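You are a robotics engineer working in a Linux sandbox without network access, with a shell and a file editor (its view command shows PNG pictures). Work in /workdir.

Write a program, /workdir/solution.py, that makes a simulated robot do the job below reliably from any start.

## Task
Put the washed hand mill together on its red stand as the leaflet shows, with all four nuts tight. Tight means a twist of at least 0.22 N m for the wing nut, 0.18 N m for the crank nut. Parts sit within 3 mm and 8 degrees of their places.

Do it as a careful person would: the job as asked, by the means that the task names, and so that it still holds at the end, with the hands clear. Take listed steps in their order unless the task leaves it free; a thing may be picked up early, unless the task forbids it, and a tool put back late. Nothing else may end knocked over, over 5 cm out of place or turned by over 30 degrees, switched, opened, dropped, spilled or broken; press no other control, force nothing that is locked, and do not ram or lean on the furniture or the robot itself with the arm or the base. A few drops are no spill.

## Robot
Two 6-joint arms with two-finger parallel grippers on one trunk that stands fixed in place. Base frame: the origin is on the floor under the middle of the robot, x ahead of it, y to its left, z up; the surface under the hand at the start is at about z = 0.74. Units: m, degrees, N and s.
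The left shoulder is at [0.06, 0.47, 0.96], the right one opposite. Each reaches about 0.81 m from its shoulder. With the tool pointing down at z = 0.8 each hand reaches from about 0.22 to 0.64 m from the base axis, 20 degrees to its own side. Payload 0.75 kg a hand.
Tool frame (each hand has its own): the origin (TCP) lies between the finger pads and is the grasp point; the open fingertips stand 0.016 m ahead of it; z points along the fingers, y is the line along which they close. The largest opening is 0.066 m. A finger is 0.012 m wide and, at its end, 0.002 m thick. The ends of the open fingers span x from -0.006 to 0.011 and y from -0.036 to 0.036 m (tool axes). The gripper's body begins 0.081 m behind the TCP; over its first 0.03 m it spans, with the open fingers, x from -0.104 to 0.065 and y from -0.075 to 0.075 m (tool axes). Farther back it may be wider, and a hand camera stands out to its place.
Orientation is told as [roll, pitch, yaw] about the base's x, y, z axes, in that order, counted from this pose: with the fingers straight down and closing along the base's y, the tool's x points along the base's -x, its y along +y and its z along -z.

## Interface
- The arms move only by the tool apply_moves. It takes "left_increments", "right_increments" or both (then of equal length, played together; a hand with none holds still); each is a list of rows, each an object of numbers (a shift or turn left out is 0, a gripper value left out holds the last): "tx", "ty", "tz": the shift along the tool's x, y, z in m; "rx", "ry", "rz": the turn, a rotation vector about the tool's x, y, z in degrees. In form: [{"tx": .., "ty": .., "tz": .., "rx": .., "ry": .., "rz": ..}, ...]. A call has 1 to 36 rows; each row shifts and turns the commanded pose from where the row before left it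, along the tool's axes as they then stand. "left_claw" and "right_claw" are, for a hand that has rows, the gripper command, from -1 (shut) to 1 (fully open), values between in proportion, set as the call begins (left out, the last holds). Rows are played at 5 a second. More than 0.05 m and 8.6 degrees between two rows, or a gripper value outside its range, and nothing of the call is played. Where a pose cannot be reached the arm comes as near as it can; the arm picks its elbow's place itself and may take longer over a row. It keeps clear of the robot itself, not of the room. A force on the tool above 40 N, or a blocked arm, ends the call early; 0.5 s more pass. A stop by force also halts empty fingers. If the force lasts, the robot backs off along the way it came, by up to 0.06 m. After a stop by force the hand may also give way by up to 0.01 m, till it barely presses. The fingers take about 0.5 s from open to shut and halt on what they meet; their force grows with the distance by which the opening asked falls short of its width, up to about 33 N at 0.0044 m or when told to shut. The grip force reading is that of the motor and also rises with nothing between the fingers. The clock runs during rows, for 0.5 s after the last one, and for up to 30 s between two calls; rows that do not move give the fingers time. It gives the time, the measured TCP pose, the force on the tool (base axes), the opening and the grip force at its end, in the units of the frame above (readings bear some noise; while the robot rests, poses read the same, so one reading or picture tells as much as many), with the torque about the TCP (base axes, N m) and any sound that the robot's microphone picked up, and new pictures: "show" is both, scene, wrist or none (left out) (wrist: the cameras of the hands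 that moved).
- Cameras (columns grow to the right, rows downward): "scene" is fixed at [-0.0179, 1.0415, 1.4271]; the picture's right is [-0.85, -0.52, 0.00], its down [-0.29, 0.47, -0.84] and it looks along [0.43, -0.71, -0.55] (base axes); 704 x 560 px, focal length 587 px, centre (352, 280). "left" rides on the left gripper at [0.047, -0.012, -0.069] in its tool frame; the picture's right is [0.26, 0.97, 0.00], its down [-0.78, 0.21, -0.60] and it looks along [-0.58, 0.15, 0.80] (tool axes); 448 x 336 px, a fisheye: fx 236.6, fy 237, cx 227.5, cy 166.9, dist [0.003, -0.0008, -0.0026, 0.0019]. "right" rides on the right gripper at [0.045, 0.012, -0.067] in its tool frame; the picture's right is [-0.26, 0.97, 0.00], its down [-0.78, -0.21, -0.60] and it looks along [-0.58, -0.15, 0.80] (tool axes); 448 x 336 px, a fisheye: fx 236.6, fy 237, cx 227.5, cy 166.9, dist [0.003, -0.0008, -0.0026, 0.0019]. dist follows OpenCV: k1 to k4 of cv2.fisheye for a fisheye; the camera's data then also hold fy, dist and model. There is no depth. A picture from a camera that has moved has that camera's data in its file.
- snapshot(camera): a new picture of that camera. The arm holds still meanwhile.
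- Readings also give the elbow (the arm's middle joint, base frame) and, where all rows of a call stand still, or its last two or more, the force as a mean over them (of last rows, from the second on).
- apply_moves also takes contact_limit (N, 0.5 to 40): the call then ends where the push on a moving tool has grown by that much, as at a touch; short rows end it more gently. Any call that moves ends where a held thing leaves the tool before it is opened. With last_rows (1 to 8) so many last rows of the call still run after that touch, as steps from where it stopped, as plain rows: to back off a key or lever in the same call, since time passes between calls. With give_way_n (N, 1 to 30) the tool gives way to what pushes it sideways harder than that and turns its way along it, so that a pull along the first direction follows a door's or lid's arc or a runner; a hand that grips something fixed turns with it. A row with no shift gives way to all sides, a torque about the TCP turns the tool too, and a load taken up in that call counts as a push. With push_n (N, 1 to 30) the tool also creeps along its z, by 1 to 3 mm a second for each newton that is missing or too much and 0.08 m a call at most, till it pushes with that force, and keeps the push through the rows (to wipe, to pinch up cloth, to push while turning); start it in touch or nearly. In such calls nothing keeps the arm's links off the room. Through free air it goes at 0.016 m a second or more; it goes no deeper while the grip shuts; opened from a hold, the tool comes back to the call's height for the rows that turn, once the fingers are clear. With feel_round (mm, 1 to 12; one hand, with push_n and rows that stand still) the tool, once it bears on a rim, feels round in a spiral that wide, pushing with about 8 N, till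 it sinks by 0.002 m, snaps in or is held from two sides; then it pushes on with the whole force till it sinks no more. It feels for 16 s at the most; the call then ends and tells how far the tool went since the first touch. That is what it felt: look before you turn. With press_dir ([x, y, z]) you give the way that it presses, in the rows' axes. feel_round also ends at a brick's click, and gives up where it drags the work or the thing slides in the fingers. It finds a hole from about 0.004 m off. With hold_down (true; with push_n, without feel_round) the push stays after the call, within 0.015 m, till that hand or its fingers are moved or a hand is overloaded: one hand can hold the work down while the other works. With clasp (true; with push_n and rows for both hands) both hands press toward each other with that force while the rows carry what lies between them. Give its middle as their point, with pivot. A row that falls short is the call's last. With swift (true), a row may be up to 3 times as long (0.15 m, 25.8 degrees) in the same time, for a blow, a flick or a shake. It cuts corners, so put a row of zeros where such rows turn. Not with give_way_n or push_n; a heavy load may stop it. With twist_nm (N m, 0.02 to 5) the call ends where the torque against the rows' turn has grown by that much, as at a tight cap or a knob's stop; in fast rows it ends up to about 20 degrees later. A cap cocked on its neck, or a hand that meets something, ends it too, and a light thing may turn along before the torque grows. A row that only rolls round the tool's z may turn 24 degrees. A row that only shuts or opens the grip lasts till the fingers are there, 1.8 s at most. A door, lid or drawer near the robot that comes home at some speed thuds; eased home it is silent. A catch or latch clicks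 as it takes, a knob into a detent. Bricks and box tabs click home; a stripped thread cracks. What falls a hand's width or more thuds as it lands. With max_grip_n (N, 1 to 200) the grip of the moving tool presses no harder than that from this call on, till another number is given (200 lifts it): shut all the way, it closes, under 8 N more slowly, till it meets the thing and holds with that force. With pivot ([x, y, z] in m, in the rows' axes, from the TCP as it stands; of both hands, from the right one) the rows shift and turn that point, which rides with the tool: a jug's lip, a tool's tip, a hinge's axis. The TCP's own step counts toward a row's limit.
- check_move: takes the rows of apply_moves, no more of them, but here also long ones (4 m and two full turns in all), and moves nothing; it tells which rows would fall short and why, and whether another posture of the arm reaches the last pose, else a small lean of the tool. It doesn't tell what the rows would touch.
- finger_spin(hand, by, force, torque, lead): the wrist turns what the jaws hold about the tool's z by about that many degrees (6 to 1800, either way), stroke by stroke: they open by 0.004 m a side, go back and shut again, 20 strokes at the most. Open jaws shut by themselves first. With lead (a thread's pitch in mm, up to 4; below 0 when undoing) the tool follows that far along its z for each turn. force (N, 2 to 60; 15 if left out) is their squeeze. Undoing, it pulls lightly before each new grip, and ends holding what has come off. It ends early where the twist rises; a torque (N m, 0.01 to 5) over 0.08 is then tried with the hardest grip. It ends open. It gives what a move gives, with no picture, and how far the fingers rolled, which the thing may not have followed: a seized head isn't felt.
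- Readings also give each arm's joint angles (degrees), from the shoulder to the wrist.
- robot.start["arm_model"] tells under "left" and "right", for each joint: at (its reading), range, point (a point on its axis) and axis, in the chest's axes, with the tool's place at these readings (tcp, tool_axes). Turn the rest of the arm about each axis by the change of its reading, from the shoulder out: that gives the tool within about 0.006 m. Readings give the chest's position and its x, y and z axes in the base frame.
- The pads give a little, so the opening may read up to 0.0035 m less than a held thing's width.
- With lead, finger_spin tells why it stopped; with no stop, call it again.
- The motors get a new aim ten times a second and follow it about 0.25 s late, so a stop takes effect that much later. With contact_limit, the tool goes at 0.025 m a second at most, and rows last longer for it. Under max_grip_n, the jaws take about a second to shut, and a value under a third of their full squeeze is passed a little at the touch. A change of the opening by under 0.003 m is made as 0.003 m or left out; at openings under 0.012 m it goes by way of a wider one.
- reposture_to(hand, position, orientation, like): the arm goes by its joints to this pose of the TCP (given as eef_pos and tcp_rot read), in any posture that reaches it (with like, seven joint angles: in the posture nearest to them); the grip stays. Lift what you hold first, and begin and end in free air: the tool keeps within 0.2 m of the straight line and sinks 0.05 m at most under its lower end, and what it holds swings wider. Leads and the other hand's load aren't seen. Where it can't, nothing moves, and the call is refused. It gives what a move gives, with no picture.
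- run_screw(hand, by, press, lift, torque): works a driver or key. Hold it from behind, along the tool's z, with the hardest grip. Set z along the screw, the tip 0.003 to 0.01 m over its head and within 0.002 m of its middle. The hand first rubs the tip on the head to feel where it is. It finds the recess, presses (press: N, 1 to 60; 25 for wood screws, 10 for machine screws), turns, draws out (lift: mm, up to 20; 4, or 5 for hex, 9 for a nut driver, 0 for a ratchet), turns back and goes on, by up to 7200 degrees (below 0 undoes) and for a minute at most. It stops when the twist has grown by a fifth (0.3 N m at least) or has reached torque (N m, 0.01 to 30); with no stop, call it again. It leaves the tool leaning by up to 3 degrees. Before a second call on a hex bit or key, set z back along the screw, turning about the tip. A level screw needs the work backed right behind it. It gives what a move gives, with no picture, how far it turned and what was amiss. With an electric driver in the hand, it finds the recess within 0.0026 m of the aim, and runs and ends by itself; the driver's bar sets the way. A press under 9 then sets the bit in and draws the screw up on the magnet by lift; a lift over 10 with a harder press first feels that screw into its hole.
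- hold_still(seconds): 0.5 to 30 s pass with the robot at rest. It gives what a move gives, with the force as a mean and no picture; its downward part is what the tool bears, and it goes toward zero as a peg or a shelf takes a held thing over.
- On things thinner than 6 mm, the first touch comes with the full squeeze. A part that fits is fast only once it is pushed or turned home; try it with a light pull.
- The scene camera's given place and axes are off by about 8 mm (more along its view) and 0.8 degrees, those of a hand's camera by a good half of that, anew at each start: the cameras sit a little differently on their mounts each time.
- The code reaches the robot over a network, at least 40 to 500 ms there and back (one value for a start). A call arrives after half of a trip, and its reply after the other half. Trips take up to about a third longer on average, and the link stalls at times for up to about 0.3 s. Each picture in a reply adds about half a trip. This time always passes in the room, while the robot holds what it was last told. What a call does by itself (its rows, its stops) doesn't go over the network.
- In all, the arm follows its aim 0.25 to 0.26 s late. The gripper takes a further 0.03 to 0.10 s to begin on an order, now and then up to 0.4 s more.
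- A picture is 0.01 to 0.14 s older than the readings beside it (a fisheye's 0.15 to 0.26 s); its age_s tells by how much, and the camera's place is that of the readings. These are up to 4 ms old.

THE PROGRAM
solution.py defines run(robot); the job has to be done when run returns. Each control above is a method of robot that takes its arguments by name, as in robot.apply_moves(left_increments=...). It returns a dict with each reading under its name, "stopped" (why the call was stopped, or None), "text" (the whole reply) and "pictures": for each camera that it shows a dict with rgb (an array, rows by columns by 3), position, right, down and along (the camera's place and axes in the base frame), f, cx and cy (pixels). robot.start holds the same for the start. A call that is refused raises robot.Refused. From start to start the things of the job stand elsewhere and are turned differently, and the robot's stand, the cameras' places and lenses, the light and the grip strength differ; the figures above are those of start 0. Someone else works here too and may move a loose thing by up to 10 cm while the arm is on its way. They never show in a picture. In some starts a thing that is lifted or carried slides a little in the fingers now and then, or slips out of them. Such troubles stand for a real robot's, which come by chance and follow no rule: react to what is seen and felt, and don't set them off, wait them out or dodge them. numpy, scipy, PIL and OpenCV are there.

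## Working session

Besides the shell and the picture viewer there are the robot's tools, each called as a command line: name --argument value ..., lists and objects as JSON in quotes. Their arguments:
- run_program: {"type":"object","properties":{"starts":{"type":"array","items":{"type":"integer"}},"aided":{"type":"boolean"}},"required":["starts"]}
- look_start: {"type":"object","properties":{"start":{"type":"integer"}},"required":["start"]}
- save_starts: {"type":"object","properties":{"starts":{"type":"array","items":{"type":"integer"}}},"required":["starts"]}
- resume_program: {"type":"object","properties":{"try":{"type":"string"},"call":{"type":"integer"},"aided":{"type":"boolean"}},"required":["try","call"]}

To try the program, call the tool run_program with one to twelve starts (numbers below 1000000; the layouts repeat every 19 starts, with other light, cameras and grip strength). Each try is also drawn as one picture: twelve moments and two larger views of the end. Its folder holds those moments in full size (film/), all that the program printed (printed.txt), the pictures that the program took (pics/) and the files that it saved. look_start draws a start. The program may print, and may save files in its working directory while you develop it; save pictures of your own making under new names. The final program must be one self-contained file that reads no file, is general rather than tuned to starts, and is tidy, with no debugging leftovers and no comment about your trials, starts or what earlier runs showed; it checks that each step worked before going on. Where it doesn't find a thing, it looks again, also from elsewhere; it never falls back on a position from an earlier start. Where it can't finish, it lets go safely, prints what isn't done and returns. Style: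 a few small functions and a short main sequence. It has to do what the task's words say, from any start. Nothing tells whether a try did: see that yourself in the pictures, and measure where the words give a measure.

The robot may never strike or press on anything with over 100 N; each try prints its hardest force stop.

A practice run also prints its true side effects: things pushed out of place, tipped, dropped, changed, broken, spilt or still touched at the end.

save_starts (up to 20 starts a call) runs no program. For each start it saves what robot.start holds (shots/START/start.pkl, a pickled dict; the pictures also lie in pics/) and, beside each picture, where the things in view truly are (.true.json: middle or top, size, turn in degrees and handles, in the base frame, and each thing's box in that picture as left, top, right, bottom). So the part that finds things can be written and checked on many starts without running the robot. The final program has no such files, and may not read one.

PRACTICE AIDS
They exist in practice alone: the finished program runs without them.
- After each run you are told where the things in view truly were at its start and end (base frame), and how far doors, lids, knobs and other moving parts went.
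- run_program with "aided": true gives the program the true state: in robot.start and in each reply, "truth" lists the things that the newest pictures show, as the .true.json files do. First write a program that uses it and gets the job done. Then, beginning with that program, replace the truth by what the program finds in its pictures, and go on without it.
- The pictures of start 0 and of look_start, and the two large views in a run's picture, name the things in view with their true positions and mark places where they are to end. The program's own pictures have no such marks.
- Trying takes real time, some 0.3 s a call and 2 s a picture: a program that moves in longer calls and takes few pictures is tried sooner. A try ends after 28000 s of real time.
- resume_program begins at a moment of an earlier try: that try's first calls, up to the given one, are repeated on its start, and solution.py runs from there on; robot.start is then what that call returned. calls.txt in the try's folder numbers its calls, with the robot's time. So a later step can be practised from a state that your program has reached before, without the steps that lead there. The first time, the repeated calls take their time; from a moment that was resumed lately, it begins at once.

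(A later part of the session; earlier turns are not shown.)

```bash
cd /workdir/dev; cat kin0.py base0.py arm1.py util.py
```

```text
SH={'left':np.array([0.06,0.47,0.96]),'right':np.array([0.06,-0.47,0.96])}
SG={'left':np.array([-1,1,1,-1,1,-1.]),'right':np.ones(6)}
def Rx(a): c,s=np.cos(a),np.sin(a); return np.array([[1,0,0],[0,c,-s],[0,s,c]])
def Ry(a): c,s=np.cos(a),np.sin(a); return np.array([[c,0,s],[0,1,0],[-s,0,c]])
def Rz(a): c,s=np.cos(a),np.sin(a); return np.array([[c,-s,0],[s,c,0],[0,0,1]])
def q6(hand,q7): return np.radians(np.delete(np.array(q7,float),2))*SG[hand]
def fk(hand,q):
    R=Rz(q[0])@Ry(q[1]); p=SH[hand]+R@[0.05955,0,0.3]
    R=R@Ry(q[2]); p=p+R@[0,0,0.3]
    R=R@Rz(q[3])@Ry(q[4])@Rz(q[5]); return p+R@[0,0,0.1997],R
def ik(hand,p,R):
    w=p-R[:,2]*0.1997-SH[hand]; a=np.arctan2(w[1],w[0]); r=np.hypot(w[0],w[1]); d=np.linalg.norm(w)
    l1=np.hypot(0.05955,0.3); b=np.arctan2(0.05955,0.3); c=(d*d-l1*l1-0.09)/(0.6*l1)
    if abs(c)>1: return None
    e=np.arccos(c); s=np.arctan2(r,w[2])-np.arctan2(0.3*np.sin(e),l1+0.3*np.cos(e))
    M=(Rz(a)@Ry(s+e)).T@R
    sg=1 if M[0,2]>=0 else -1
    return np.array([a,s-b,e+b,np.arctan2(sg*M[1,2],sg*M[0,2]),sg*np.arccos(np.clip(M[2,2],-1,1)),np.arctan2(sg*M[2,1],-sg*M[2,0])])
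import numpy as np, pickle, time
from scipy.spatial.transform import Rotation as Rot
R0=np.diag([-1.,1.,-1.])
def rpy(r): return Rot.from_euler('xyz',r,degrees=True).as_matrix()@R0
def torpy(R): return Rot.from_matrix(R@R0).as_euler('xyz',degrees=True)
np.set_printoptions(precision=4,suppress=True,linewidth=200)
class Arm:
    def __init__(s,robot,hand):
        s.robot=robot; s.hand=hand; s.take(robot.start); s.cp=s.p.copy(); s.cR=s.R.copy()
    def take(s,r):
        h=s.hand; s.r=r; s.p=np.array(r[h+'_eef_pos']); s.R=rpy(r[h+'_tcp_rot']); s.q=np.array(r[h+'_joint angles']); s.F=np.array(r[h+'_force']); s.M=np.array(r[h+'_moment']); s.gap=r[h+'_finger_gap']; s.grip=r[h+'_grip_force']
    def rows(s,p,R,step=0.04,astep=8):
        dv=Rot.from_matrix(s.cR.T@R).as_rotvec()
        n=max(1,int(np.ceil(np.linalg.norm(p-s.cp)/step)),int(np.ceil(np.degrees(np.linalg.norm(dv))/astep)))
        out=[]; Rc=s.cR.copy(); d=(p-s.cp)/n
        for i in range(n):
            t=Rc.T@d; w=np.degrees(dv/n)
            out.append(dict(zip(('tx','ty','tz','rx','ry','rz'),map(float,[*t,*w]))))
            Rc=Rc@Rot.from_rotvec(dv/n).as_matrix()
        return out
    def go(s,p,R=None,step=0.04,still=0,claw=None,**kw):
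        p=np.array(p,float); R=s.cR if R is None else R
        rows=s.rows(p,R,step)+[{'tx':0.0}]*still
        if claw is not None: kw[s.hand+'_claw']=claw
        while rows:
            k=dict(kw)
            if len(rows)>36: k.pop('show',None)
            r=s.robot.apply_moves(**{s.hand+'_increments':rows[:36]},**k); rows=rows[36:]
        s.cp=p; s.cR=R; s.take(r); return r
    def rep(s,tag=''):
        print(tag,s.hand,'t',s.r['time'],'p',s.p,'err_mm',np.round((s.p-s.cp)*1e3,1),'rerr',np.round(np.degrees(Rot.from_matrix(s.R@s.cR.T).as_rotvec()),1),'q',s.q,'F',s.F,'M',s.M,'gap',s.gap,s.grip,s.r['stopped'])
exec(open('/workdir/dev/base0.py').read()); exec(open('/workdir/dev/kin0.py').read())
LOG=[]
LIM=np.radians([[-175,175],[-104,70],[2,178],[-175,175],[-105,126],[-175,175]])
def ik2(hand,p,R,sg=1):
    q=ik(hand,p,R)
    if q is not None and q[4]*sg<0:
        w=lambda a:(a+np.pi)%(2*np.pi)-np.pi
        q=np.array([q[0],q[1],q[2],w(q[3]+np.pi),-q[4],w(q[5]+np.pi)])
    return q
def okq(q): return q is not None and np.all(q>LIM[:,0]+0.05) and np.all(q<LIM[:,1]-0.05) and q[2]>np.radians(20)
def aim(az,tilt,roll):
    """tool leaning by tilt (away, toward azimuth az), rolled about z"""
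    return Rz(np.radians(az))@Ry(np.pi-np.radians(tilt))@Rz(np.radians(roll))
CT={'left':np.array([0.048,-0.0135,-0.0708]),'right':np.array([0.0476,0.012,-0.0695])}
AL={'left':np.array([-0.5772,0.154,0.8019]),'right':np.array([-0.5768,-0.1514,0.8027])}
class Arm2(Arm):
    def __init__(s,robot,hand):
        super().__init__(robot,hand); s.cp=s.p+[0,0,0.003]
    def play(s,poses,still=0,claw=None,**kw):
        rows=[]; p,R=s.cp,s.cR
        for p2,R2 in poses:
            rows.append(dict(zip(('tx','ty','tz','rx','ry','rz'),map(float,[*(R.T@(p2-p)),*np.degrees(Rot.from_matrix(R.T@R2).as_rotvec())])))); p,R=p2,R2
        rows+=[{'tx':0.0}]*still
        if claw is not None: kw[s.hand+'_claw']=claw
        s.cp,s.cR=p,R
        while rows:
            k=dict(kw)
            if len(rows)>36: k.pop('show',None)
            r=s.robot.apply_moves(**{s.hand+'_increments':rows[:36]},**k); rows=rows[36:]
            s.take(r)
            if r['stopped'] or 'out of reach' in r['text']:
                print('STOP',r['stopped'],[l for l in r['text'].split('\n') if not l.startswith(('left_','right_','chest','time'))]); s.cp,s.cR=s.p.copy(),s.R.copy(); break
        LOG.append(dict(r,hand=s.hand,cp=s.cp,cR=s.cR)); return r
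    def jgo(s,p,R,step=0.04,astep=8,**kw):
        q0=ik(s.hand,s.cp,s.cR); q1=ik(s.hand,np.array(p,float),R)
        if not okq(q1) or q1[4]<0.1: print('unreachable',p,None if q1 is None else np.degrees(q1)); return None
        n=1
        while True:
            ps=[fk(s.hand,q0+(q1-q0)*i/n) for i in range(n+1)]
            if all(np.linalg.norm(a[0]-b[0])<step and np.degrees(Rot.from_matrix(a[1].T@b[1]).magnitude())<astep for a,b in zip(ps,ps[1:])): break
            n+=1
        return s.play(ps[1:],**kw)
    def lgo(s,p,R=None,step=0.04,astep=8,**kw):
        p=np.array(p,float); R=s.cR if R is None else R
        dv=Rot.from_matrix(s.cR.T@R).as_rotvec()
        n=max(1,int(np.ceil(np.linalg.norm(p-s.cp)/step)),int(np.ceil(np.degrees(np.linalg.norm(dv))/astep)))
        return s.play([(s.cp+(p-s.cp)*i/n,s.cR@Rot.from_rotvec(dv*i/n).as_matrix()) for i in range(1,n+1)],**kw)
    def az(s,p): return np.degrees(np.arctan2(p[1]-SH[s.hand][1],p[0]-SH[s.hand][0]))
    def view(s,c,dist,tilt,roll,daz=0,tag=None):
        R=aim(s.az(c)+daz,tilt,roll); p=np.array(c)-R@AL[s.hand]*dist-R@CT[s.hand]
        r=s.jgo(p,R,still=3,show='wrist')
        if r: LOG[-1]['tag']=tag
        return r
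def dump(): pickle.dump(LOG,open('log.pkl','wb'))
import signal
def _dog(*a):
    dump(); raise RuntimeError('watchdog')
signal.signal(signal.SIGALRM,_dog); signal.alarm(900)
import json, numpy as np, cv2
from PIL import Image
def loadpic(path):
    p=json.load(open(path.replace('.png','.json')))
    for k in ('position','right','down','along','dist'):
        if k in p: p[k]=np.array(p[k],float)
    p['rgb']=np.array(Image.open(path).convert('RGB'))
    return p
def camR(p): return np.array([p['right'],p['down'],p['along']]).T
def proj(p,X):
    q=(np.asarray(X,float)-p['position'])@camR(p)
    if p.get('model')=='fisheye':
        r=np.hypot(q[...,0],q[...,1])+1e-12; t=np.arctan2(r,q[...,2]); k=p['dist']
        d=t*(1+k[0]*t**2+k[1]*t**4+k[2]*t**6+k[3]*t**8)
        return np.stack([p['cx']+p['f']*d*q[...,0]/r,p['cy']+p['fy']*d*q[...,1]/r],-1)
    return np.stack([p['cx']+p['f']*q[...,0]/q[...,2],p['cy']+p['f']*q[...,1]/q[...,2]],-1)
def ray(p,uv):
    uv=np.asarray(uv,float)
    x=(uv[...,0]-p['cx'])/p['f']; y=(uv[...,1]-p['cy'])/p.get('fy',p['f'])
    if p.get('model')=='fisheye':
        d=np.hypot(x,y)+1e-12; t=d.copy(); k=p['dist']
        for _ in range(6): t=d/(1+k[0]*t**2+k[1]*t**4+k[2]*t**6+k[3]*t**8)
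        q=np.stack([np.sin(t)*x/d,np.sin(t)*y/d,np.cos(t)],-1)
    else:
        q=np.stack([x,y,np.ones_like(x)],-1); q/=np.linalg.norm(q,axis=-1,keepdims=True)
    return q@camR(p).T
def onplane(p,uv,z):
    d=ray(p,uv); return p['position']+d*((z-p['position'][2])/d[...,2])[...,None]
def sheet(ims,cols,scale=1):
    h=max(i.shape[0] for i in ims); w=max(i.shape[1] for i in ims)
    rows=(len(ims)+cols-1)//cols
    W=np.zeros((rows*h,cols*w,3),np.uint8)
    for k,i in enumerate(ims): W[(k//cols)*h:(k//cols)*h+i.shape[0],(k%cols)*w:(k%cols)*w+i.shape[1]]=i
    if scale!=1: W=cv2.resize(W,None,fx=scale,fy=scale,interpolation=cv2.INTER_CUBIC if scale>1 else cv2.INTER_AREA)
    return W
def save(path,im): Image.fromarray(im).save(path)
def plots(series,path,w=330,h=200,cols=4):
    ims=[]
    for title,curves in series:
        im=np.full((h,w,3),255,np.uint8); P=np.vstack([np.c_[c[0],c[1]] for c in curves]); lo,hi=P.min(0),P.max(0)+1e-9
        for k,c in enumerate(curves):
            u=(np.c_[c[0],c[1]]-lo)/(hi-lo)*[w-20,-(h-40)]+[10,h-10]; col=[(200,0,0),(0,130,0),(0,0,220),(200,120,0),(150,0,150),(0,150,150)][k%6]
            if len(c)<3: cv2.polylines(im,[u.astype(np.int32)],False,col,1,cv2.LINE_AA)
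            for x in u: cv2.circle(im,(int(x[0]),int(x[1])),2,col,-1)
        cv2.putText(im,f'{title} x[{lo[0]:.3g},{hi[0]:.3g}] y[{lo[1]:.3g},{hi[1]:.3g}]',(3,14),0,0.42,(0,0,0),1,cv2.LINE_AA); cv2.rectangle(im,(0,0),(w-1,h-1),(150,150,150)); ims.append(im)
    save(path,sheet(ims,cols))
```

```bash
cd /workdir/dev; cat geo.py m1.py ../tmp/f1.py ../tmp/f2.py mock.py
```

```text
import numpy as np, cv2
from scipy.spatial.transform import Rotation as Rot
from util import proj,ray,camR,onplane
def frame(p=(0,0,0),R=np.eye(3)):
    T=np.eye(4); T[:3,:3]=R; T[:3,3]=p; return T
def rv(v): return Rot.from_rotvec(v).as_matrix()
def turn(deg,axis=2): return frame(R=rv(np.eye(3)[axis]*np.radians(deg)))
def tr(T,X): return np.asarray(X)@T[:3,:3].T+T[:3,3]
def lathe(profile,n=24,at=(0,0),arc=None):
    """rings (radius, z[, 6]) in mm from the bottom outward, up and inward; a hexagon's radius is to its flats"""
    a=np.radians(np.linspace(*arc,n) if arc else np.arange(n)*360/n); rings=[]
    for r,z,*hexa in profile:
        rr=max(r,0.01)/(np.cos(a%(np.pi/3)-np.pi/6) if hexa else 1)
        rings.append(np.c_[at[0]+rr*np.cos(a),at[1]+rr*np.sin(a),np.full(n,z)])
    m=len(rings); k=np.arange(m*n).reshape(m,n); u=np.roll(k,-1,0)
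    Q=np.stack([k,np.roll(k,-1,1),np.roll(u,-1,1),u],-1)
    Q=np.vstack([Q[:,:-1].reshape(-1,4),k[:,0],k[::-1,-1]]) if arc else Q.reshape(-1,4)
    return np.vstack(rings)/1000,Q
def slab(outline,lo,hi,T=np.eye(4)):
    """a convex outline (x, z) in mm, anticlockwise and with an even count, from y = lo to hi"""
    o=np.array(outline,float); n=len(o); V=np.vstack([np.c_[o[:,0],np.full(n,y),o[:,1]] for y in(lo,hi)]); i=np.arange(n); j=np.roll(i,-1)
    fan=np.array([[0,c,c+1,c+2] for c in range(1,n-2,2)])
    return tr(T,V/1000),np.vstack([np.c_[i,i+n,j+n,j],fan,fan[:,::-1]+n])
def box(x0,x1,half,z0,z1,T=np.eye(4)): return slab([(x0,z0),(x1,z0),(x1,z1),(x0,z1)],-half,half,T)
class Shape:
    def __init__(s,*solids,step=0.002):
        off=np.cumsum([0]+[len(v) for v,_ in solids]); s.V=V=np.vstack([v for v,_ in solids]); Q=np.vstack([q+o for (_,q),o in zip(solids,off)])
        N=np.cross(V[Q[:,2]]-V[Q[:,0]],V[Q[:,3]]-V[Q[:,1]]); N/=np.linalg.norm(N,axis=1,keepdims=True)+1e-30
        s.tri=np.vstack([Q[:,:3],Q[:,[0,2,3]]])
        E=np.sort(np.c_[Q.ravel(),np.roll(Q,-1,1).ravel()],1); o=np.lexsort(E.T); E=E[o[::2]]; n1,n2=N[o[::2]//4],N[o[1::2]//4]
        bend=(n1*n2).sum(1); length=np.linalg.norm(V[E[:,1]]-V[E[:,0]],axis=1)
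        cnt=np.where((bend<0.9999)&(length>2e-4),np.maximum(1,np.round(length/step)),0).astype(int); i=np.repeat(np.arange(len(E)),cnt)
        s.t=((np.arange(len(i))-np.repeat(np.cumsum(cnt)-cnt,cnt)+0.5)/cnt[i])[:,None]; s.E=E[i]; s.n1,s.n2,s.sharp=n1[i],n2[i],bend[i]<0.8
        s.P=V[s.E[:,0]]*(1-s.t)+V[s.E[:,1]]*s.t; s.D=(V[s.E[:,1]]-V[s.E[:,0]])/length[i,None]; s.w=np.minimum(1,length[i]/cnt[i]/step)
    def hides(s,eye,X,slack=4e-4):
        A=s.V[s.tri]-eye; C=np.cross(np.roll(A,-1,1),np.roll(A,-2,1)); det=(C[:,0]*A[:,0]).sum(1); f=det<-1e-13
        d=X-eye; lam=((C[f]/det[f,None,None]).transpose(1,0,2).astype(np.float32)@d.T.astype(np.float32))
        return ((lam.min(0)>0.002)&(lam.sum(0)>1+slack/np.linalg.norm(d,axis=1))).any(0)
    def seen(s,eye):
        f1,f2=((eye-s.P)*s.n1).sum(1)>0,((eye-s.P)*s.n2).sum(1)>0
        i=np.flatnonzero((f1!=f2)|(s.sharp&f1)); return i[~s.hides(eye,s.P[i])]
def grads(p):
    if 'g' not in p:
        f=cv2.GaussianBlur(p['rgb'].astype(np.float32),(0,0),0.6); p['g']=[cv2.Scharr(f,-1,*d,scale=1/32) for d in((1,0),(0,1))]
    return p['g']
def strength(p,uv,n):
    u=uv.astype(np.float32); gx,gy=[cv2.remap(g,u[...,0],u[...,1],cv2.INTER_CUBIC) for g in grads(p)]
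    nx,ny=n[:,0,None,None],n[:,1,None,None]
    return np.maximum(np.linalg.norm(gx*nx+gy*ny,axis=-1)-0.7*np.linalg.norm(gx*ny-gy*nx,axis=-1),0)
def normals(p,X,D):
    uv=proj(p,X); t=proj(p,X+D*1e-4)-uv; l=np.linalg.norm(t,axis=1,keepdims=True)+1e-9; return uv,t[:,::-1]/l*[1,-1],l[:,0]
def peaks(p,uv,n,R):
    s=np.arange(-R,R+0.1,0.5); g=strength(p,uv[:,None]+s[:,None]*n[:,None],n)
    a,b,c=g[:,:-2],g[:,1:-1],g[:,2:]; pk=(b>a)&(b>=c)
    return s[1:-1]+0.25*(a-c)/np.minimum(a-2*b+c,-1e-6)*pk,np.where(pk,b*b/(b*b+36)*np.sqrt(b/20),0)
def inview(p,uv):
    ok=(uv[:,0]>3)&(uv[:,1]>3)&(uv[:,0]<p['rgb'].shape[1]-4)&(uv[:,1]<p['rgb'].shape[0]-4)
    if 'block' in p: ok[ok]&=~p['block'][uv[ok,1].astype(int),uv[ok,0].astype(int)]
    return ok
def overlay(p,items,scale=4,size=None,center=None):
    pts=[]
    for sh,T in items:
        i=sh.seen(tr(np.linalg.inv(T),p['position'])); pts.append(proj(p,tr(T,sh.P[i])))
    u=np.vstack(pts); c=(u.min(0)+u.max(0))/2 if center is None else np.array(center)
    if size: scale=size/(np.ptp(u,axis=0).max()*1.15+6) if center is None else scale
    size=size or 400
    M=np.array([[scale,0,size/2-c[0]*scale],[0,scale,size/2-c[1]*scale]]); im=cv2.warpAffine(p['rgb'],M,(size,size),flags=cv2.INTER_CUBIC)
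    for k,u in enumerate(pts):
        for x in (u-c)*scale+size/2: cv2.circle(im,(int(x[0]*16),int(x[1]*16)),14,[(0,255,255),(255,0,255),(0,255,0)][k%3],-1,cv2.LINE_AA,4)
    return im
def fitdims(build,dims,free,T,pics,pose=(0,1,5),R=6,sigs=(3,2,1.3,0.9,0.7,0.6,0.6)):
    dims=dict(dims); T=T.copy()
    for sig in sigs:
        sh=build(**dims); dP=[]
        for k in free:
            V=build(**{**dims,k:dims[k]+0.01}).V; dP.append((V[sh.E[:,0]]*(1-sh.t)+V[sh.E[:,1]]*sh.t-sh.P)*100)
        Js=[];S=[];W=[];Ww=[]
        for p in pics:
            i=sh.seen(tr(np.linalg.inv(T),p['position'])); X=tr(T,sh.P[i]); uv,n,l=normals(p,X,sh.D[i]@T[:3,:3].T); ok=inview(p,uv); i,X,uv,n=i[ok],X[ok],uv[ok],n[ok]
            if len(i)<3: continue
            G=np.stack([((proj(p,X+e*1e-5)-uv)*n).sum(1)/1e-5 for e in np.eye(3)],1)
            Jp=np.c_[G*1e-3,np.cross(X-T[:3,3],G)*np.radians(1)][:,list(pose)]
            Js.append(np.c_[Jp,np.array([(d[i]@T[:3,:3].T*G).sum(1) for d in dP]).reshape(len(free),len(i)).T]); s,w=peaks(p,uv,n,R); S.append(s);W.append(w);Ww.append(sh.w[i])
        J,S,W,Ww=np.vstack(Js),np.vstack(S),np.vstack(W),np.concatenate(Ww); x=np.zeros(J.shape[1])
        for it in range(6):
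            a=W*np.exp(-0.5*((S-(J@x)[:,None])/sig)**2); tot=a.sum(1); w=tot/(tot+0.15)*Ww; y=(a*S).sum(1)/(tot+1e-9)
            H=J.T@(J*w[:,None])+np.eye(len(x))*0.5; x=np.linalg.solve(H,J.T@(w*y))
        d=np.zeros(6); d[list(pose)]=x[:len(pose)]; T[:3,3]+=d[:3]*1e-3; T[:3,:3]=rv(np.radians(d[3:]))@T[:3,:3]
        for k,v in zip(free,x[len(pose):]): dims[k]+=v
    print('  pose',np.round(T[:3,3],4),'yaw %.1f'%np.degrees(np.arctan2(T[1,0],T[0,0])),'tilt %.1f'%np.degrees(np.arccos(min(1,T[2,2]))),'support %.2f rms %.2f'%(w.sum()/Ww.sum(),np.sqrt((w*(y-J@x)**2).sum()/w.sum())),{k:round(float(dims[k]),2) for k in free})
    return dims,T
import sys,pickle; sys.path.insert(0,'/workdir/dev')
from geo import *; from util import *
PR=pickle.load(open('runs/006_start0/cal.pkl','rb')); PL=pickle.load(open('runs/006_start10/cal.pkl','rb'))
def tagged(P,t): return [p for p in P if p['tag']==t]
def coarse(sh,T,pics,rng=0.012,yaws=(0,),st=0.001):
    best=(-1,None); g=np.arange(-rng,rng+1e-6,st); D=np.stack([*np.meshgrid(g,g),np.zeros((len(g),)*2)],-1).reshape(-1,3)
    for y in yaws:
        U=frame(T[:3,3])@turn(y)@frame(R=T[:3,:3]); sc=0
        for p in pics:
            i=sh.seen(tr(np.linalg.inv(U),p['position']))[::2]; X=tr(U,sh.P[i]); uv,n,l=normals(p,X,sh.D[i]@U[:3,:3].T)
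            s=strength(p,proj(p,X[:,None]+D),n); sc=sc+(s/(s+8)).mean(0)
        if sc.max()>best[0]: best=(sc.max(),frame(D[sc.argmax()])@U)
    return best[1]
def go(name,build,dims,free,pos,pics,yaws=(0,),R0=np.eye(3),pose=(0,1,5),show=(0,2,3),rng=0.012,size=330):
    print(name); T=coarse(build(**dims),frame(pos,R0),pics[:5],rng,yaws); d,T=fitdims(build,dims,free,T,pics,pose)
    return [overlay(pics[i],[(build(**d),T)],size=size) for i in show],d,T
exec(open('/workdir/dev/m1.py').read())
ims=[]
def bush(ri,rb,zf,rf,h): return Shape(lathe([(ri,0),(rb,0),(rb,zf),(rf,zf),(rf,h),(ri,h)],36))
d=dict(ri=6.5,rb=11,zf=18,rf=16,h=28); ims+=go('bush',bush,d,list(d),[0.313,-0.075,0.74],tagged(PR,'bush'),pose=(0,1),show=(0,2))[0]
def tube(ri,ro,h): return Shape(lathe([(ri,0),(ro,0),(ro,h),(ri,h)],36))
d=dict(ri=4.7,ro=9,h=26); ims+=go('spacer',tube,d,list(d),[0.38,-0.243,0.74],tagged(PR,'spacer'),pose=(0,1),show=(0,2))[0]
d=dict(ri=4.7,ro=11,h=9); ims+=go('buffer',tube,d,list(d),[0.374,0.008,0.74],tagged(PR,'buffer'),pose=(0,1),show=(0,2))[0]
def nut(ri,rb,zf,rf,h): return Shape(lathe([(ri,0),(rb,0),(rb,zf),(rf,zf),(rf,h),(ri,h)],36))
d=dict(ri=4,rb=9,zf=6,rf=15,h=16); ims+=go('nut',nut,d,list(d),[0.515,-0.095,0.74],tagged(PR,'nut'),pose=(0,1),show=(2,5),rng=0.03)[0]
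def sweeper(hx,ro,z0,z1,r0,r1,t,zb): return Shape(lathe([(hx,z0,6),(ro,z0),(ro,z1),(hx,z1,6)],36),*[b for a in(0,120,240) for b in(box(r0,r1,t,0,zb,turn(a)),)])
d=dict(hx=8.5,ro=14.5,z0=14,z1=23,r0=18,r1=49,t=2,zb=18); ims+=go('sweeper',sweeper,d,list(d),[0.415,-0.16,0.74],tagged(PR,'sweeper'),range(0,120,6),show=(0,1,2,3),rng=0.02)[0]
def auger(hx,ro,h): return Shape(lathe([(hx,0,6),(ro,0),(ro,h),(hx,h,6)],36))
d=dict(hx=8.5,ro=14.5,h=40); ims+=go('auger',auger,d,list(d),[0.398,0.078,0.74],tagged(PR,'auger')[:2]+tagged(PR,'auger')[5:],range(0,60,6),show=(0,2))[0]
def crank(hx,ro,h,t,w,L,rk,zk): return Shape(lathe([(hx,0,6),(ro,0),(ro,h),(hx,h,6)],36),box(ro-2,L+6,w,0,t),lathe([(0,t),(6,t),(rk,zk),(8,58),(0,60)],24,at=(L,0)))
d=dict(hx=5.5,ro=13,h=12,t=5,w=7,L=90,rk=11.5,zk=42); ims+=go('crank',crank,d,list(d),[0.681-0.044*0.94,-0.118+0.044*0.34,0.74],tagged(PR,'crank'),range(-30,-10,2),show=(1,3))[0]
save('tmp/a.png',sheet(ims,4))
exec(open('/workdir/dev/m1.py').read())
ims=[]
def rot(s,a): return tr(turn(a),s[0]),s[1]
def stand(rb,zb,rd,zd,rf,zf,rh,R,rp,zp,rs,zs,Rb,ab):
    c=lambda r,a:(r*np.cos(np.radians(a)),r*np.sin(np.radians(a)))
    return Shape(lathe([(rh,zb),(rh+1,0),(rb,0),(rb,zb),(rd,zb),(rd,zd),(rf,zd),(rf,zf),(rh,zf)],72),
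      *[lathe([(0,zb),(rp,zb),(rp,zp),(rs,zp),(rs,zs),(0,zs)],18,c(R,a)) for a in(0,120,240)],
      *[lathe([(0,zb),(6,zb),(6,zb+3),(0,zb+3)],12,c(Rb,ab+a)) for a in(0,90,180,270)],step=0.003)
d=dict(rb=100,zb=8,rd=60,zd=36,rf=51,zf=39,rh=12.3,R=82,rp=10,zp=55,rs=4,zs=105,Rb=85,ab=20)
P=tagged(PL,'stand')
p=P[0]
for z in (0.775,0.78): print(onplane(p,np.array([[248,160],[185,157],[311,157]])/1.1,z))
print(onplane(p,np.array([[178,76],[279,51],[330,160],[186,191],[235,28]])/1.1,0.75))
T=frame([0.47,0.25,0.74]); T=coarse(stand(**d),T,P[:6],0.03,range(-12,13,3),0.002)
d,T=fitdims(stand,d,list(d),T,P,R=10,sigs=(6,5,4,3,2,1.3,0.9,0.7,0.6,0.6))
ims+=[overlay(P[i],[(stand(**d),T)],size=660) for i in (0,2,5,7)]
save('tmp/a.png',sheet(ims,2))
import sys,pickle,os,numpy as np
exec(open('/workdir/dev/base0.py').read()); exec(open('/workdir/dev/kin0.py').read())
import json
class Mock:
    Refused=ValueError
    def __init__(s,n):
        s.start=pickle.load(open(f'/workdir/shots/{n}/start.pkl','rb')); s.start['truth']=json.load(open(f'/workdir/shots/{n}/pics/000_scene.true.json'))['things']
        s.P={h:[np.array(s.start[h+'_eef_pos']),rpy(s.start[h+'_tcp_rot'])] for h in('left','right')}; s.n=0; s.pics=0
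    def apply_moves(s,**k):
        s.n+=1; r=dict(s.start); s.pics+= 'show' in k
        for h in s.P:
            for w in k.get(h+'_increments',[]):
                p,R=s.P[h]; s.P[h]=[p+R@[w.get(a,0) for a in('tx','ty','tz')],R@Rot.from_rotvec([w.get(a,0) for a in('rx','ry','rz')],degrees=True).as_matrix()]
            r[h+'_eef_pos']=s.P[h][0]; r[h+'_tcp_rot']=torpy(s.P[h][1])
        return r
    def __getattr__(s,n): return lambda **k: s.apply_moves()
os.chdir('/workdir/tmp'); g={}; exec(open('/workdir/solution.py').read(),g); m=Mock(int(sys.argv[1])); g['run'](m); print('calls',m.n,'pics',m.pics)
```

```bash
cd /workdir/dev; cat sfm.py kba.py kba2.py mkpics.py
```

```text
import sys,pickle,time; sys.path.insert(0,'/workdir/dev')
from util import *
from scipy.spatial.transform import Rotation as Rot
import scipy.sparse as sp, scipy.sparse.linalg as spl
ZT=0.74
def setpose(p,R,t):
    q=dict(p); q['position']=t; q['right'],q['down'],q['along']=R.T; return q
def fingermask(pics):
    m=np.percentile([p['rgb'].max(2) for p in pics],90,axis=0)<62
    return cv2.dilate(m.astype(np.uint8),np.ones((9,9),np.uint8))>0
def woodmask(rgb):
    f=cv2.GaussianBlur(rgb.astype(np.float32),(0,0),1)+3
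    a=np.log(f[...,0]/f[...,1]); b=np.log(f[...,1]/f[...,2]); ok=(f[...,1]>70)&(a>0.08)&(a<0.45)&(b>0.15)&(b<0.7)
    a0,b0=np.median(a[ok]),np.median(b[ok])
    return (abs(a-a0)<0.12)&(abs(b-b0)<0.2)&(f[...,1]>45)
def ortho(p,fm,res=0.0007,half=0.2):
    c=onplane(p,np.array([227,130.]),ZT)[:2]; c=np.round(c/res)*res
    n=int(2*half/res); g=np.mgrid[0:n,0:n].transpose(1,2,0)*res+c-half
    X=np.dstack([g,np.full((n,n),ZT)]); uv=proj(p,X).astype(np.float32)
    gr=np.log(p['rgb'][...,1:].astype(np.float32).mean(2)+8)
    wm=cv2.erode((woodmask(p['rgb'])&~fm).astype(np.uint8),np.ones((5,5),np.uint8)).astype(np.float32)
    o=cv2.remap(gr,uv[...,0],uv[...,1],cv2.INTER_CUBIC); m=cv2.remap(wm,uv[...,0],uv[...,1],cv2.INTER_LINEAR)>0.99
    d=X-p['position']; dist=np.linalg.norm(d,axis=2)
    m&=(dist*dist/abs(d[...,2])/236<0.0028)
    mf=m.astype(np.float32)
    bl=lambda s: cv2.GaussianBlur(o*mf,(0,0),s)/(cv2.GaussianBlur(mf,(0,0),s)+1e-4)
    return (bl(1.3)-bl(7))*mf,m,c-half,res
def patchmatch(A,B,rad,P=24,step=24):
    (a,ma,oa,res),(b,mb,ob,_)=A,B; off=np.round((oa-ob)/res).astype(int); out=[]
    for i in range(P,a.shape[0]-P,step):
        for j in range(P,a.shape[1]-P,step):
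            k,l=i+off[0],j+off[1]
            if min(k,l)<P+rad or max(k,l)>=b.shape[0]-P-rad: continue
            if ma[i-P:i+P,j-P:j+P].mean()<0.9 or mb[k-P:k+P,l-P:l+P].mean()<0.9: continue
            t=a[i-P:i+P+1,j-P:j+P+1]
            r=cv2.matchTemplate(b[k-P-rad:k+P+rad+1,l-P-rad:l+P+rad+1],t,cv2.TM_CCOEFF_NORMED)
            y,x=np.unravel_index(r.argmax(),r.shape)
            if r[y,x]<0.7 or min(y,x)<2 or max(y,x)>=2*rad-1: continue
            g=np.array([r[y+1,x]-r[y-1,x],r[y,x+1]-r[y,x-1]])/2
            hxy=(r[y+1,x+1]+r[y-1,x-1]-r[y+1,x-1]-r[y-1,x+1])/4
            H=-np.array([[r[y+1,x]+r[y-1,x]-2*r[y,x],hxy],[hxy,r[y,x+1]+r[y,x-1]-2*r[y,x]]])
            w,V=np.linalg.eigh(H)
            if w[0]<=1e-4: continue
            d=np.clip(np.linalg.solve(H,g),-1,1)
            Wm=(V*np.sqrt(w/0.1)).T
            out.append((oa+np.array([i,j])*res,ob+(np.array([k+y-rad,l+x-rad])+d)*res,Wm,r[y,x]))
    return out
def solve(pics,P0,M,sig,sp_=0.01,sr=0.06):
    n=len(pics); I,J,ra,rb,W=M
    Rs=np.array([camR(p) for p in pics]); ts=np.array([p['position'] for p in pics])
    def side(I,r):
        d=np.einsum('nij,nj->ni',Rs[I],r); s=(ZT-ts[I,2])/d[:,2]; v=d*s[:,None]; X=ts[I]+v
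        Pj=np.zeros((len(I),2,3)); Pj[:,0,0]=Pj[:,1,1]=1; Pj[:,:,2]=-d[:,:2]/d[:,2:]
        S=np.cross(np.eye(3)[None],v[:,None,:]).transpose(0,2,1)
        return X[:,:2],np.concatenate([Pj,Pj@S],2)
    for it in range(25):
        Xa,Ja=side(I,ra); Xb,Jb=side(J,rb)
        e=np.einsum('nij,nj->ni',W,Xa-Xb)/0.0003; s=max(sig*0.75**it,1.5); w=1/np.sqrt(1+(e**2).sum(1)/s**2)/np.sqrt(1+(e**2).sum(1)/(9*s*s))
        H=np.zeros((n,n,6,6)); g=np.zeros((n,6)); Ja=W@Ja/0.0003*w[:,None,None]; Jb=-W@Jb/0.0003*w[:,None,None]; ew=e*w[:,None]
        for (a,A) in((I,Ja),(J,Jb)):
            np.add.at(g,a,np.einsum('nki,nk->ni',A,ew))
            for (b,B) in((I,Ja),(J,Jb)): np.add.at(H,(a,b),A.transpose(0,2,1)@B)
        pw=1/np.array([sp_]*3+[sr]*3)**2
        for i in range(n):
            H[i,i]+=np.diag(pw); g[i]+=pw*np.r_[ts[i]-P0[i]['position'],Rot.from_matrix(Rs[i]@camR(P0[i]).T).as_rotvec()]
        # hold the mean height: the scale is not seen
        Hf=H.transpose(0,2,1,3).reshape(6*n,6*n); gf=g.ravel(); v=np.zeros((n,6)); v[:,2]=1/n; v=v.ravel()
        Hf=Hf+1e13*np.outer(v,v); gf=gf+1e13*v*np.mean(ts[:,2]-[p['position'][2] for p in P0]-DZ[0])
        dx=-np.linalg.solve(Hf,gf).reshape(n,6); ts=ts+dx[:,:3]; Rs=Rot.from_rotvec(dx[:,3:]).as_matrix()@Rs
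    en=np.linalg.norm(e,axis=1); print('matches',len(I),'median',np.median(en),'inl',(en<3).mean(),flush=True)
    cnt=np.bincount(np.r_[I[en<3],J[en<3]],minlength=n)
    return [dict(setpose(p,R,t),cnt=c) for p,R,t,c in zip(pics,Rs,ts,cnt)]
DZ=[0]
def sfm(P0,rads=((45,0.001),(16,0.001),(8,0.0007),(5,0.0006))):
    fm=fingermask(P0); pics=list(P0); rng=np.random.default_rng(0)
    for rad,res in rads:
        O=[ortho(p,fm,res,0.24) for p in pics]; I=[];J=[];ra=[];rb=[];W=[]
        for i in range(len(pics)):
            d=np.array([np.linalg.norm(O[i][2]-o[2]) for o in O]); d[i]=9
            for j in np.argsort(d+rng.random(len(d))*0.15)[:8]:
                m=patchmatch(O[i],O[j],rad,P=22,step=26)
                if not m: continue
                for k,(lst,idx) in enumerate(((ra,i),(rb,j))):
                    X=np.c_[np.array([a[k] for a in m]),np.full(len(m),ZT)]-pics[idx]['position']; X=X@camR(pics[idx]); lst+=list(X/np.linalg.norm(X,axis=1,keepdims=True))
                I+=[i]*len(m);J+=[j]*len(m);W+=[a[2] for a in m]
        pics=solve(pics,P0,tuple(map(np.array,(I,J,ra,rb,W))),rad*2)
    return pics
if __name__=='__main__':
    d,h=sys.argv[1:3]
    L=[r for r in pickle.load(open(d+'/log.pkl','rb')) if r.get('pictures') and h in r['pictures']]
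    pics=sfm([r['pictures'][h] for r in L])
    pickle.dump((L,pics),open(d+f'/sfm_{h}.pkl','wb'))
    np.set_printoptions(precision=1,suppress=True)
    for r,p in zip(L,pics):
        p0=r['pictures'][h]; print(r.get('tag','')[:8],p['cnt'],(p['position']-p0['position'])*1e3,np.degrees(Rot.from_matrix(camR(p)@camR(p0).T).as_rotvec()),r[h+'_joint angles'])
import sys,pickle; sys.path.insert(0,'/workdir/dev')
from util import *
from sfm import *
exec(open('/workdir/dev/base0.py').read()); exec(open('/workdir/dev/kin0.py').read())
def rv(v): return Rot.from_rotvec(v).as_matrix()
def RV(ax,a): return Rot.from_rotvec(np.outer(a,np.eye(3)[ax])).as_matrix()
SZ=dict(off=6,cam=6,c=10,len=4,bz=1,bt=2,gain=6,mis=6,s1=6,c1=6,lag=6,f=3,sg=6)
PR=dict(off=0.03,cam=np.array([.005]*3+[.01]*3),c=0.03,len=0.003,bz=0.005,bt=0.01,gain=0.02,mis=0.01,s1=0.02,c1=0.02,lag=0.3,f=0.01,sg=0.01)
class K:
    def __init__(s,d,h,sel=None):
        s.h=h; s.L=[r for r in pickle.load(open(d+'/log.pkl','rb')) if r.get('pictures') and h in r['pictures'] and (sel is None or sel(r))]
        s.P0=[r['pictures'][h] for r in s.L]; CM=[]
        for r,p0 in zip(s.L,s.P0):
            R=rpy(r[h+'_tcp_rot']); CM.append((R.T@camR(p0),R.T@(p0['position']-r[h+'_eef_pos'])))
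        s.Rc=Rot.from_matrix([c[0] for c in CM]).mean().as_matrix(); s.tc=np.mean([c[1] for c in CM],0); Q=[]
        for r,p0 in zip(s.L,s.P0):
            R=Rot.from_matrix(camR(p0)).as_matrix()@s.Rc.T; Q.append(ik(h,(p0['position']-R@s.tc+r[h+'_eef_pos'])/2,R))
        s.Q=np.array(Q); s.LAG=s.Q-[ik(h,r['cp'],r['cR']) for r in s.L]; s.x={}; s.dl=np.zeros((len(Q),6))
    def poses(s,x):
        g=lambda n:x.get(n,np.zeros(SZ[n])); q=s.Q; c=g('c')
        a2=q[:,1]+0.196;a3=q[:,1]+q[:,2]; Rf=RV(1,a3); R4=Rf@RV(2,q[:,3]); R=R4@RV(1,q[:,4])@RV(2,q[:,5]); tz=R[:,:,2]; tx=R[:,:,0]; Y=np.array([[0,1.,0]])
        tq=lambda a,v:(np.cross(v,[0,0,-1])*a).sum(1)
        dq=np.stack([0*a2,c[0]*np.sin(a2)+c[1]*np.sin(a3)+c[2]*tq(Y,tz),c[3]*np.sin(a3)+c[4]*tq(Y,tz),c[5]*tq(Rf[:,:,2],tz)+c[6]*tq(Rf[:,:,2],tx),c[7]*tq(R4[:,:,1],tz)+c[8]*tq(R4[:,:,1],tx),c[9]*tq(tz,tx)],1)
        q=q+dq+g('off')+g('gain')*(q-q.mean(0))+g('s1')*np.sin(q)+g('c1')*np.cos(q)+g('lag')*s.LAG+g('sg')*np.tanh(s.LAG*300)
        l=g('len'); m=g('mis')
        R=rv([*g('bt'),0])@RV(2,q[:,0])@Rx(m[0])@RV(1,q[:,1]); p=SH[s.h]+[0,0,g('bz')[0]]+R@[0.05955,l[3],0.3+l[0]]
        R=R@Rx(m[1])@Rz(m[2])@RV(1,q[:,2]); p=p+R@[0,0,0.3+l[1]]
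        R=R@Rx(m[3])@RV(2,q[:,3])@Rx(m[4])@RV(1,q[:,4])@Rx(m[5])@RV(2,q[:,5]); p=p+R@[0,0,0.1997]
        c=g('cam'); return p+R@(s.tc+c[:3]),R@rv(c[3:])@s.Rc
    def cur(s):
        t,R=s.poses(s.x); return t+s.dl[:,:3],rv(s.dl[:,3:])@R
    def pics(s):
        t,R=s.cur(); return [setpose(p,a,b) for p,a,b in zip(s.P0,R,t)]
    def match(s,rad,res,k=8,far=0.25):
        pics=s.pics(); fm=fingermask(s.P0); rng=np.random.default_rng(0)
        O=[ortho(p,fm,res,0.24) for p in pics]; I=[];J=[];ra=[];rb=[];W=[]
        for i in range(len(pics)):
            d=np.array([np.linalg.norm(O[i][2]-o[2]) for o in O]); d[i]=9
            for j in np.argsort(d+rng.random(len(d))*far)[:k]:
                m=patchmatch(O[i],O[j],rad,P=22,step=26)
                if not m: continue
                for kk,(lst,idx) in enumerate(((ra,i),(rb,j))):
                    X=np.c_[np.array([a[kk] for a in m]),np.full(len(m),ZT)]-pics[idx]['position']; X=X@camR(pics[idx]); lst+=list(X/np.linalg.norm(X,axis=1,keepdims=True))
                I+=[i]*len(m);J+=[j]*len(m);W+=[a[2] for a in m]
        s.M=tuple(map(np.array,(I,J,ra,rb,W)))
    def solve(s,names,sig=1.5,its=8,show=False):
        n=len(s.Q); I,J,ra,rb,W=s.M; s.x={k:s.x.get(k,np.zeros(SZ[k])).copy() for k in names}
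        def side(I,r):
            d=np.einsum('nij,nj->ni',Rs[I],r); v=d*((ZT-ts[I,2])/d[:,2])[:,None]
            Pj=np.zeros((len(I),2,3)); Pj[:,0,0]=Pj[:,1,1]=1; Pj[:,:,2]=-d[:,:2]/d[:,2:]
            return (ts[I]+v)[:,:2],np.concatenate([Pj,Pj@np.cross(np.eye(3)[None],v[:,None,:]).transpose(0,2,1)],2),np.linalg.norm(v,axis=1)
        for it in range(its):
            ts,Rs=s.cur(); t0,R0_=s.poses(s.x); G=[]
            for k in names:
                for j in range(SZ[k]):
                    x={a:b.copy() for a,b in s.x.items()}; x[k][j]+=1e-6; t,R=s.poses(x)
                    G.append(np.c_[t-t0,Rot.from_matrix(R@R0_.transpose(0,2,1)).as_rotvec()].ravel()/1e-6)
            G=np.c_[np.array(G).T,np.eye(6*n)]
            Xa,Ja,_=side(I,ra); Xb,Jb,_=side(J,rb)
            e=np.einsum('nij,nj->ni',W,Xa-Xb)/0.0002; sc=max(sig*0.7**it,1.5); w=1/np.sqrt(1+(e**2).sum(1)/sc**2)/np.sqrt(1+(e**2).sum(1)/(9*sc*sc))
            V=np.concatenate([W@Ja,-W@Jb],2)/0.0002*w[:,None,None]; cols=np.c_[I[:,None]*6+np.arange(6),J[:,None]*6+np.arange(6)]
            A=sp.csr_matrix((V.ravel(),(np.repeat(np.arange(2*len(I)),12),np.repeat(cols,2,0).ravel())),shape=(2*len(I),6*n))
            pw=1/np.r_[np.concatenate([np.ones(SZ[k])*PR[k] for k in names]),np.tile([1.5e-4]*3+[6e-4]*3,n)]**2
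            v=np.r_[np.concatenate([s.x[k] for k in names]),s.dl.ravel()]
            H=G.T@(A.T@A).toarray()@G+np.diag(pw); v=v-np.linalg.solve(H,G.T@(A.T@(e*w[:,None]).ravel())+pw*v); o=0
            for k in names: s.x[k]=v[o:o+SZ[k]]; o+=SZ[k]
            s.dl=v[o:].reshape(-1,6)
        en=np.linalg.norm(e,axis=1); print(names[2:],'n',len(I),'med %.3f inl %.2f'%(np.median(en),(en<3).mean()),'cost %.0f'%((np.log1p(en**2/2.25)*2.25).sum()+(pw*v*v).sum()),'dl',np.round(s.dl[:,:3].std(0)*1e3,2),np.round(np.degrees(s.dl[:,3:].std(0)),3),flush=True)
        if show:
            sd=np.sqrt(np.diag(np.linalg.inv(H))); o=0
            for k in names:
                u=1e3 if k in('cam','len','bz') else 1 if k in('lag',) else 57.3; print('    ',k,np.round(s.x[k]*u,2),'+-',np.round(sd[o:o+SZ[k]]*u,2)); o+=SZ[k]
if __name__=='__main__':
    k=K(*sys.argv[1:3]); B=['off','cam','bz','bt']
    for rad,res in ((40,0.001),(12,0.001),(6,0.0007),(4,0.0006)):
        k.match(rad,res); k.solve(B,rad*2,14)
    k.solve(B,show=1); x0=dict(k.x); d0=k.dl.copy()
    pickle.dump((k.L,k.pics()),open(sys.argv[1]+f'/kba_{sys.argv[2]}.pkl','wb'))
    for nm in (['off','cam'],['off','cam','c'],B+['c'],B+['len'],B+['gain'],B+['mis'],B+['lag'],B+['sg'],B+['s1','c1']):
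        k.x=dict(x0); k.dl=d0.copy(); k.solve(nm,show=nm[-1] in 'c')
import sys; sys.path.insert(0,'/workdir/dev')
from kba import *
SZ.update(f=1,pp=2,k=2,asp=1,zt=1); PR.update(f=0.05,pp=5,k=0.03,asp=0.01,zt=0.01)
def prep(k):
    I,J,ra,rb,W=k.M; p0=dict(k.P0[0],position=np.zeros(3),right=np.eye(3)[0],down=np.eye(3)[1],along=np.eye(3)[2]); k.p0=p0
    k.ua,k.ub=proj(p0,ra),proj(p0,rb); ts,Rs=k.cur()
    def pl(uv):
        d=np.einsum('nij,nj->ni',Rs[I],ray(p0,uv)); return (ts[I]+d*((ZT-ts[I,2])/d[:,2])[:,None])[:,:2]
    M=np.stack([pl(k.ua+[1,0])-pl(k.ua),pl(k.ua+[0,1])-pl(k.ua)],2); k.Wi=W@M/0.0002
def resid(k,x):
    I,J=k.M[:2]; g=lambda n:x.get(n,np.zeros(SZ[n])); p=dict(k.p0); p['f']=p['f']*(1+g('f')[0]); p['fy']=p['fy']*(1+g('f')[0]+g('asp')[0]); p['cx']+=g('pp')[0]; p['cy']+=g('pp')[1]; p['dist']=p['dist']+[*g('k'),0,0]
    ts,Rs=k.poses(x); ts=ts+k.dl[:,:3]; Rs=rv(k.dl[:,3:])@Rs
    d=np.einsum('nij,nj->ni',Rs[J],ray(p,k.ub)); X=ts[J]+d*((ZT-ts[J,2])/d[:,2])[:,None]
    return np.einsum('nij,nj->ni',k.Wi,proj(p,np.einsum('nji,nj->ni',Rs[I],X-ts[I]))-k.ua)
def solve2(k,names,its=5,show=True):
    x={n:k.x.get(n,np.zeros(SZ[n])).copy() for n in names}; pw=1/np.concatenate([np.ones(SZ[n])*PR[n] for n in names])**2
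    for it in range(its):
        e=resid(k,x); w=1/np.sqrt(1+(e**2).sum(1)/2.25); G=[]
        for n in names:
            for j in range(SZ[n]):
                y={a:b.copy() for a,b in x.items()}; y[n][j]+=1e-6; G.append(((resid(k,y)-e)*w[:,None]).ravel()/1e-6)
        G=np.array(G); v=np.concatenate([x[n] for n in names]); H=G@G.T+np.diag(pw); v=v-np.linalg.solve(H,G@(e*w[:,None]).ravel()+pw*v); o=0
        for n in names: x[n]=v[o:o+SZ[n]]; o+=SZ[n]
    en=np.linalg.norm(resid(k,x),axis=1); print(names,'med %.3f cost %.0f'%(np.median(en),(np.log1p(en**2/2.25)*2.25).sum()))
    if show:
        sd=np.sqrt(np.diag(np.linalg.inv(H))); o=0
        for n in names:
            u=1e3 if n in('cam','len','bz','f','k','asp') else 1 if n in('lag','pp') else 57.3; print('    ',n,np.round(x[n]*u,2),'+-',np.round(sd[o:o+SZ[n]]*u,2)); o+=SZ[n]
    return x
if __name__=='__main__':
    k=K(*sys.argv[1:3]); B=['off','cam','bz','bt']
    for rad,res in ((40,0.001),(12,0.001),(6,0.0007),(4,0.0006)):
        k.match(rad,res); k.solve(B,rad*2,14)
    prep(k); k.dl*=0
    pickle.dump(k.__dict__,open(sys.argv[1]+f'/k_{sys.argv[2]}.pkl','wb'))
    solve2(k,B); solve2(k,B+['len']); solve2(k,B+['f']); solve2(k,B+['f','pp','k','asp'])
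import sys; sys.path.insert(0,'/workdir/dev')
from kba2 import *
for d,h in (('runs/006_start10','left'),('runs/006_start0','right')):
    k=K.__new__(K); k.__dict__=pickle.load(open(f'{d}/k_{h}.pkl','rb'))
    k.x=solve2(k,['off','cam','bz','bt'],show=False); P=k.pics(); fm=fingermask(k.P0)
    for p,r in zip(P,k.L): p['tag']=r['tag']; p['block']=fm; p['truth']=r.get('truth')
    pickle.dump(P,open(f'{d}/cal.pkl','wb'))
```

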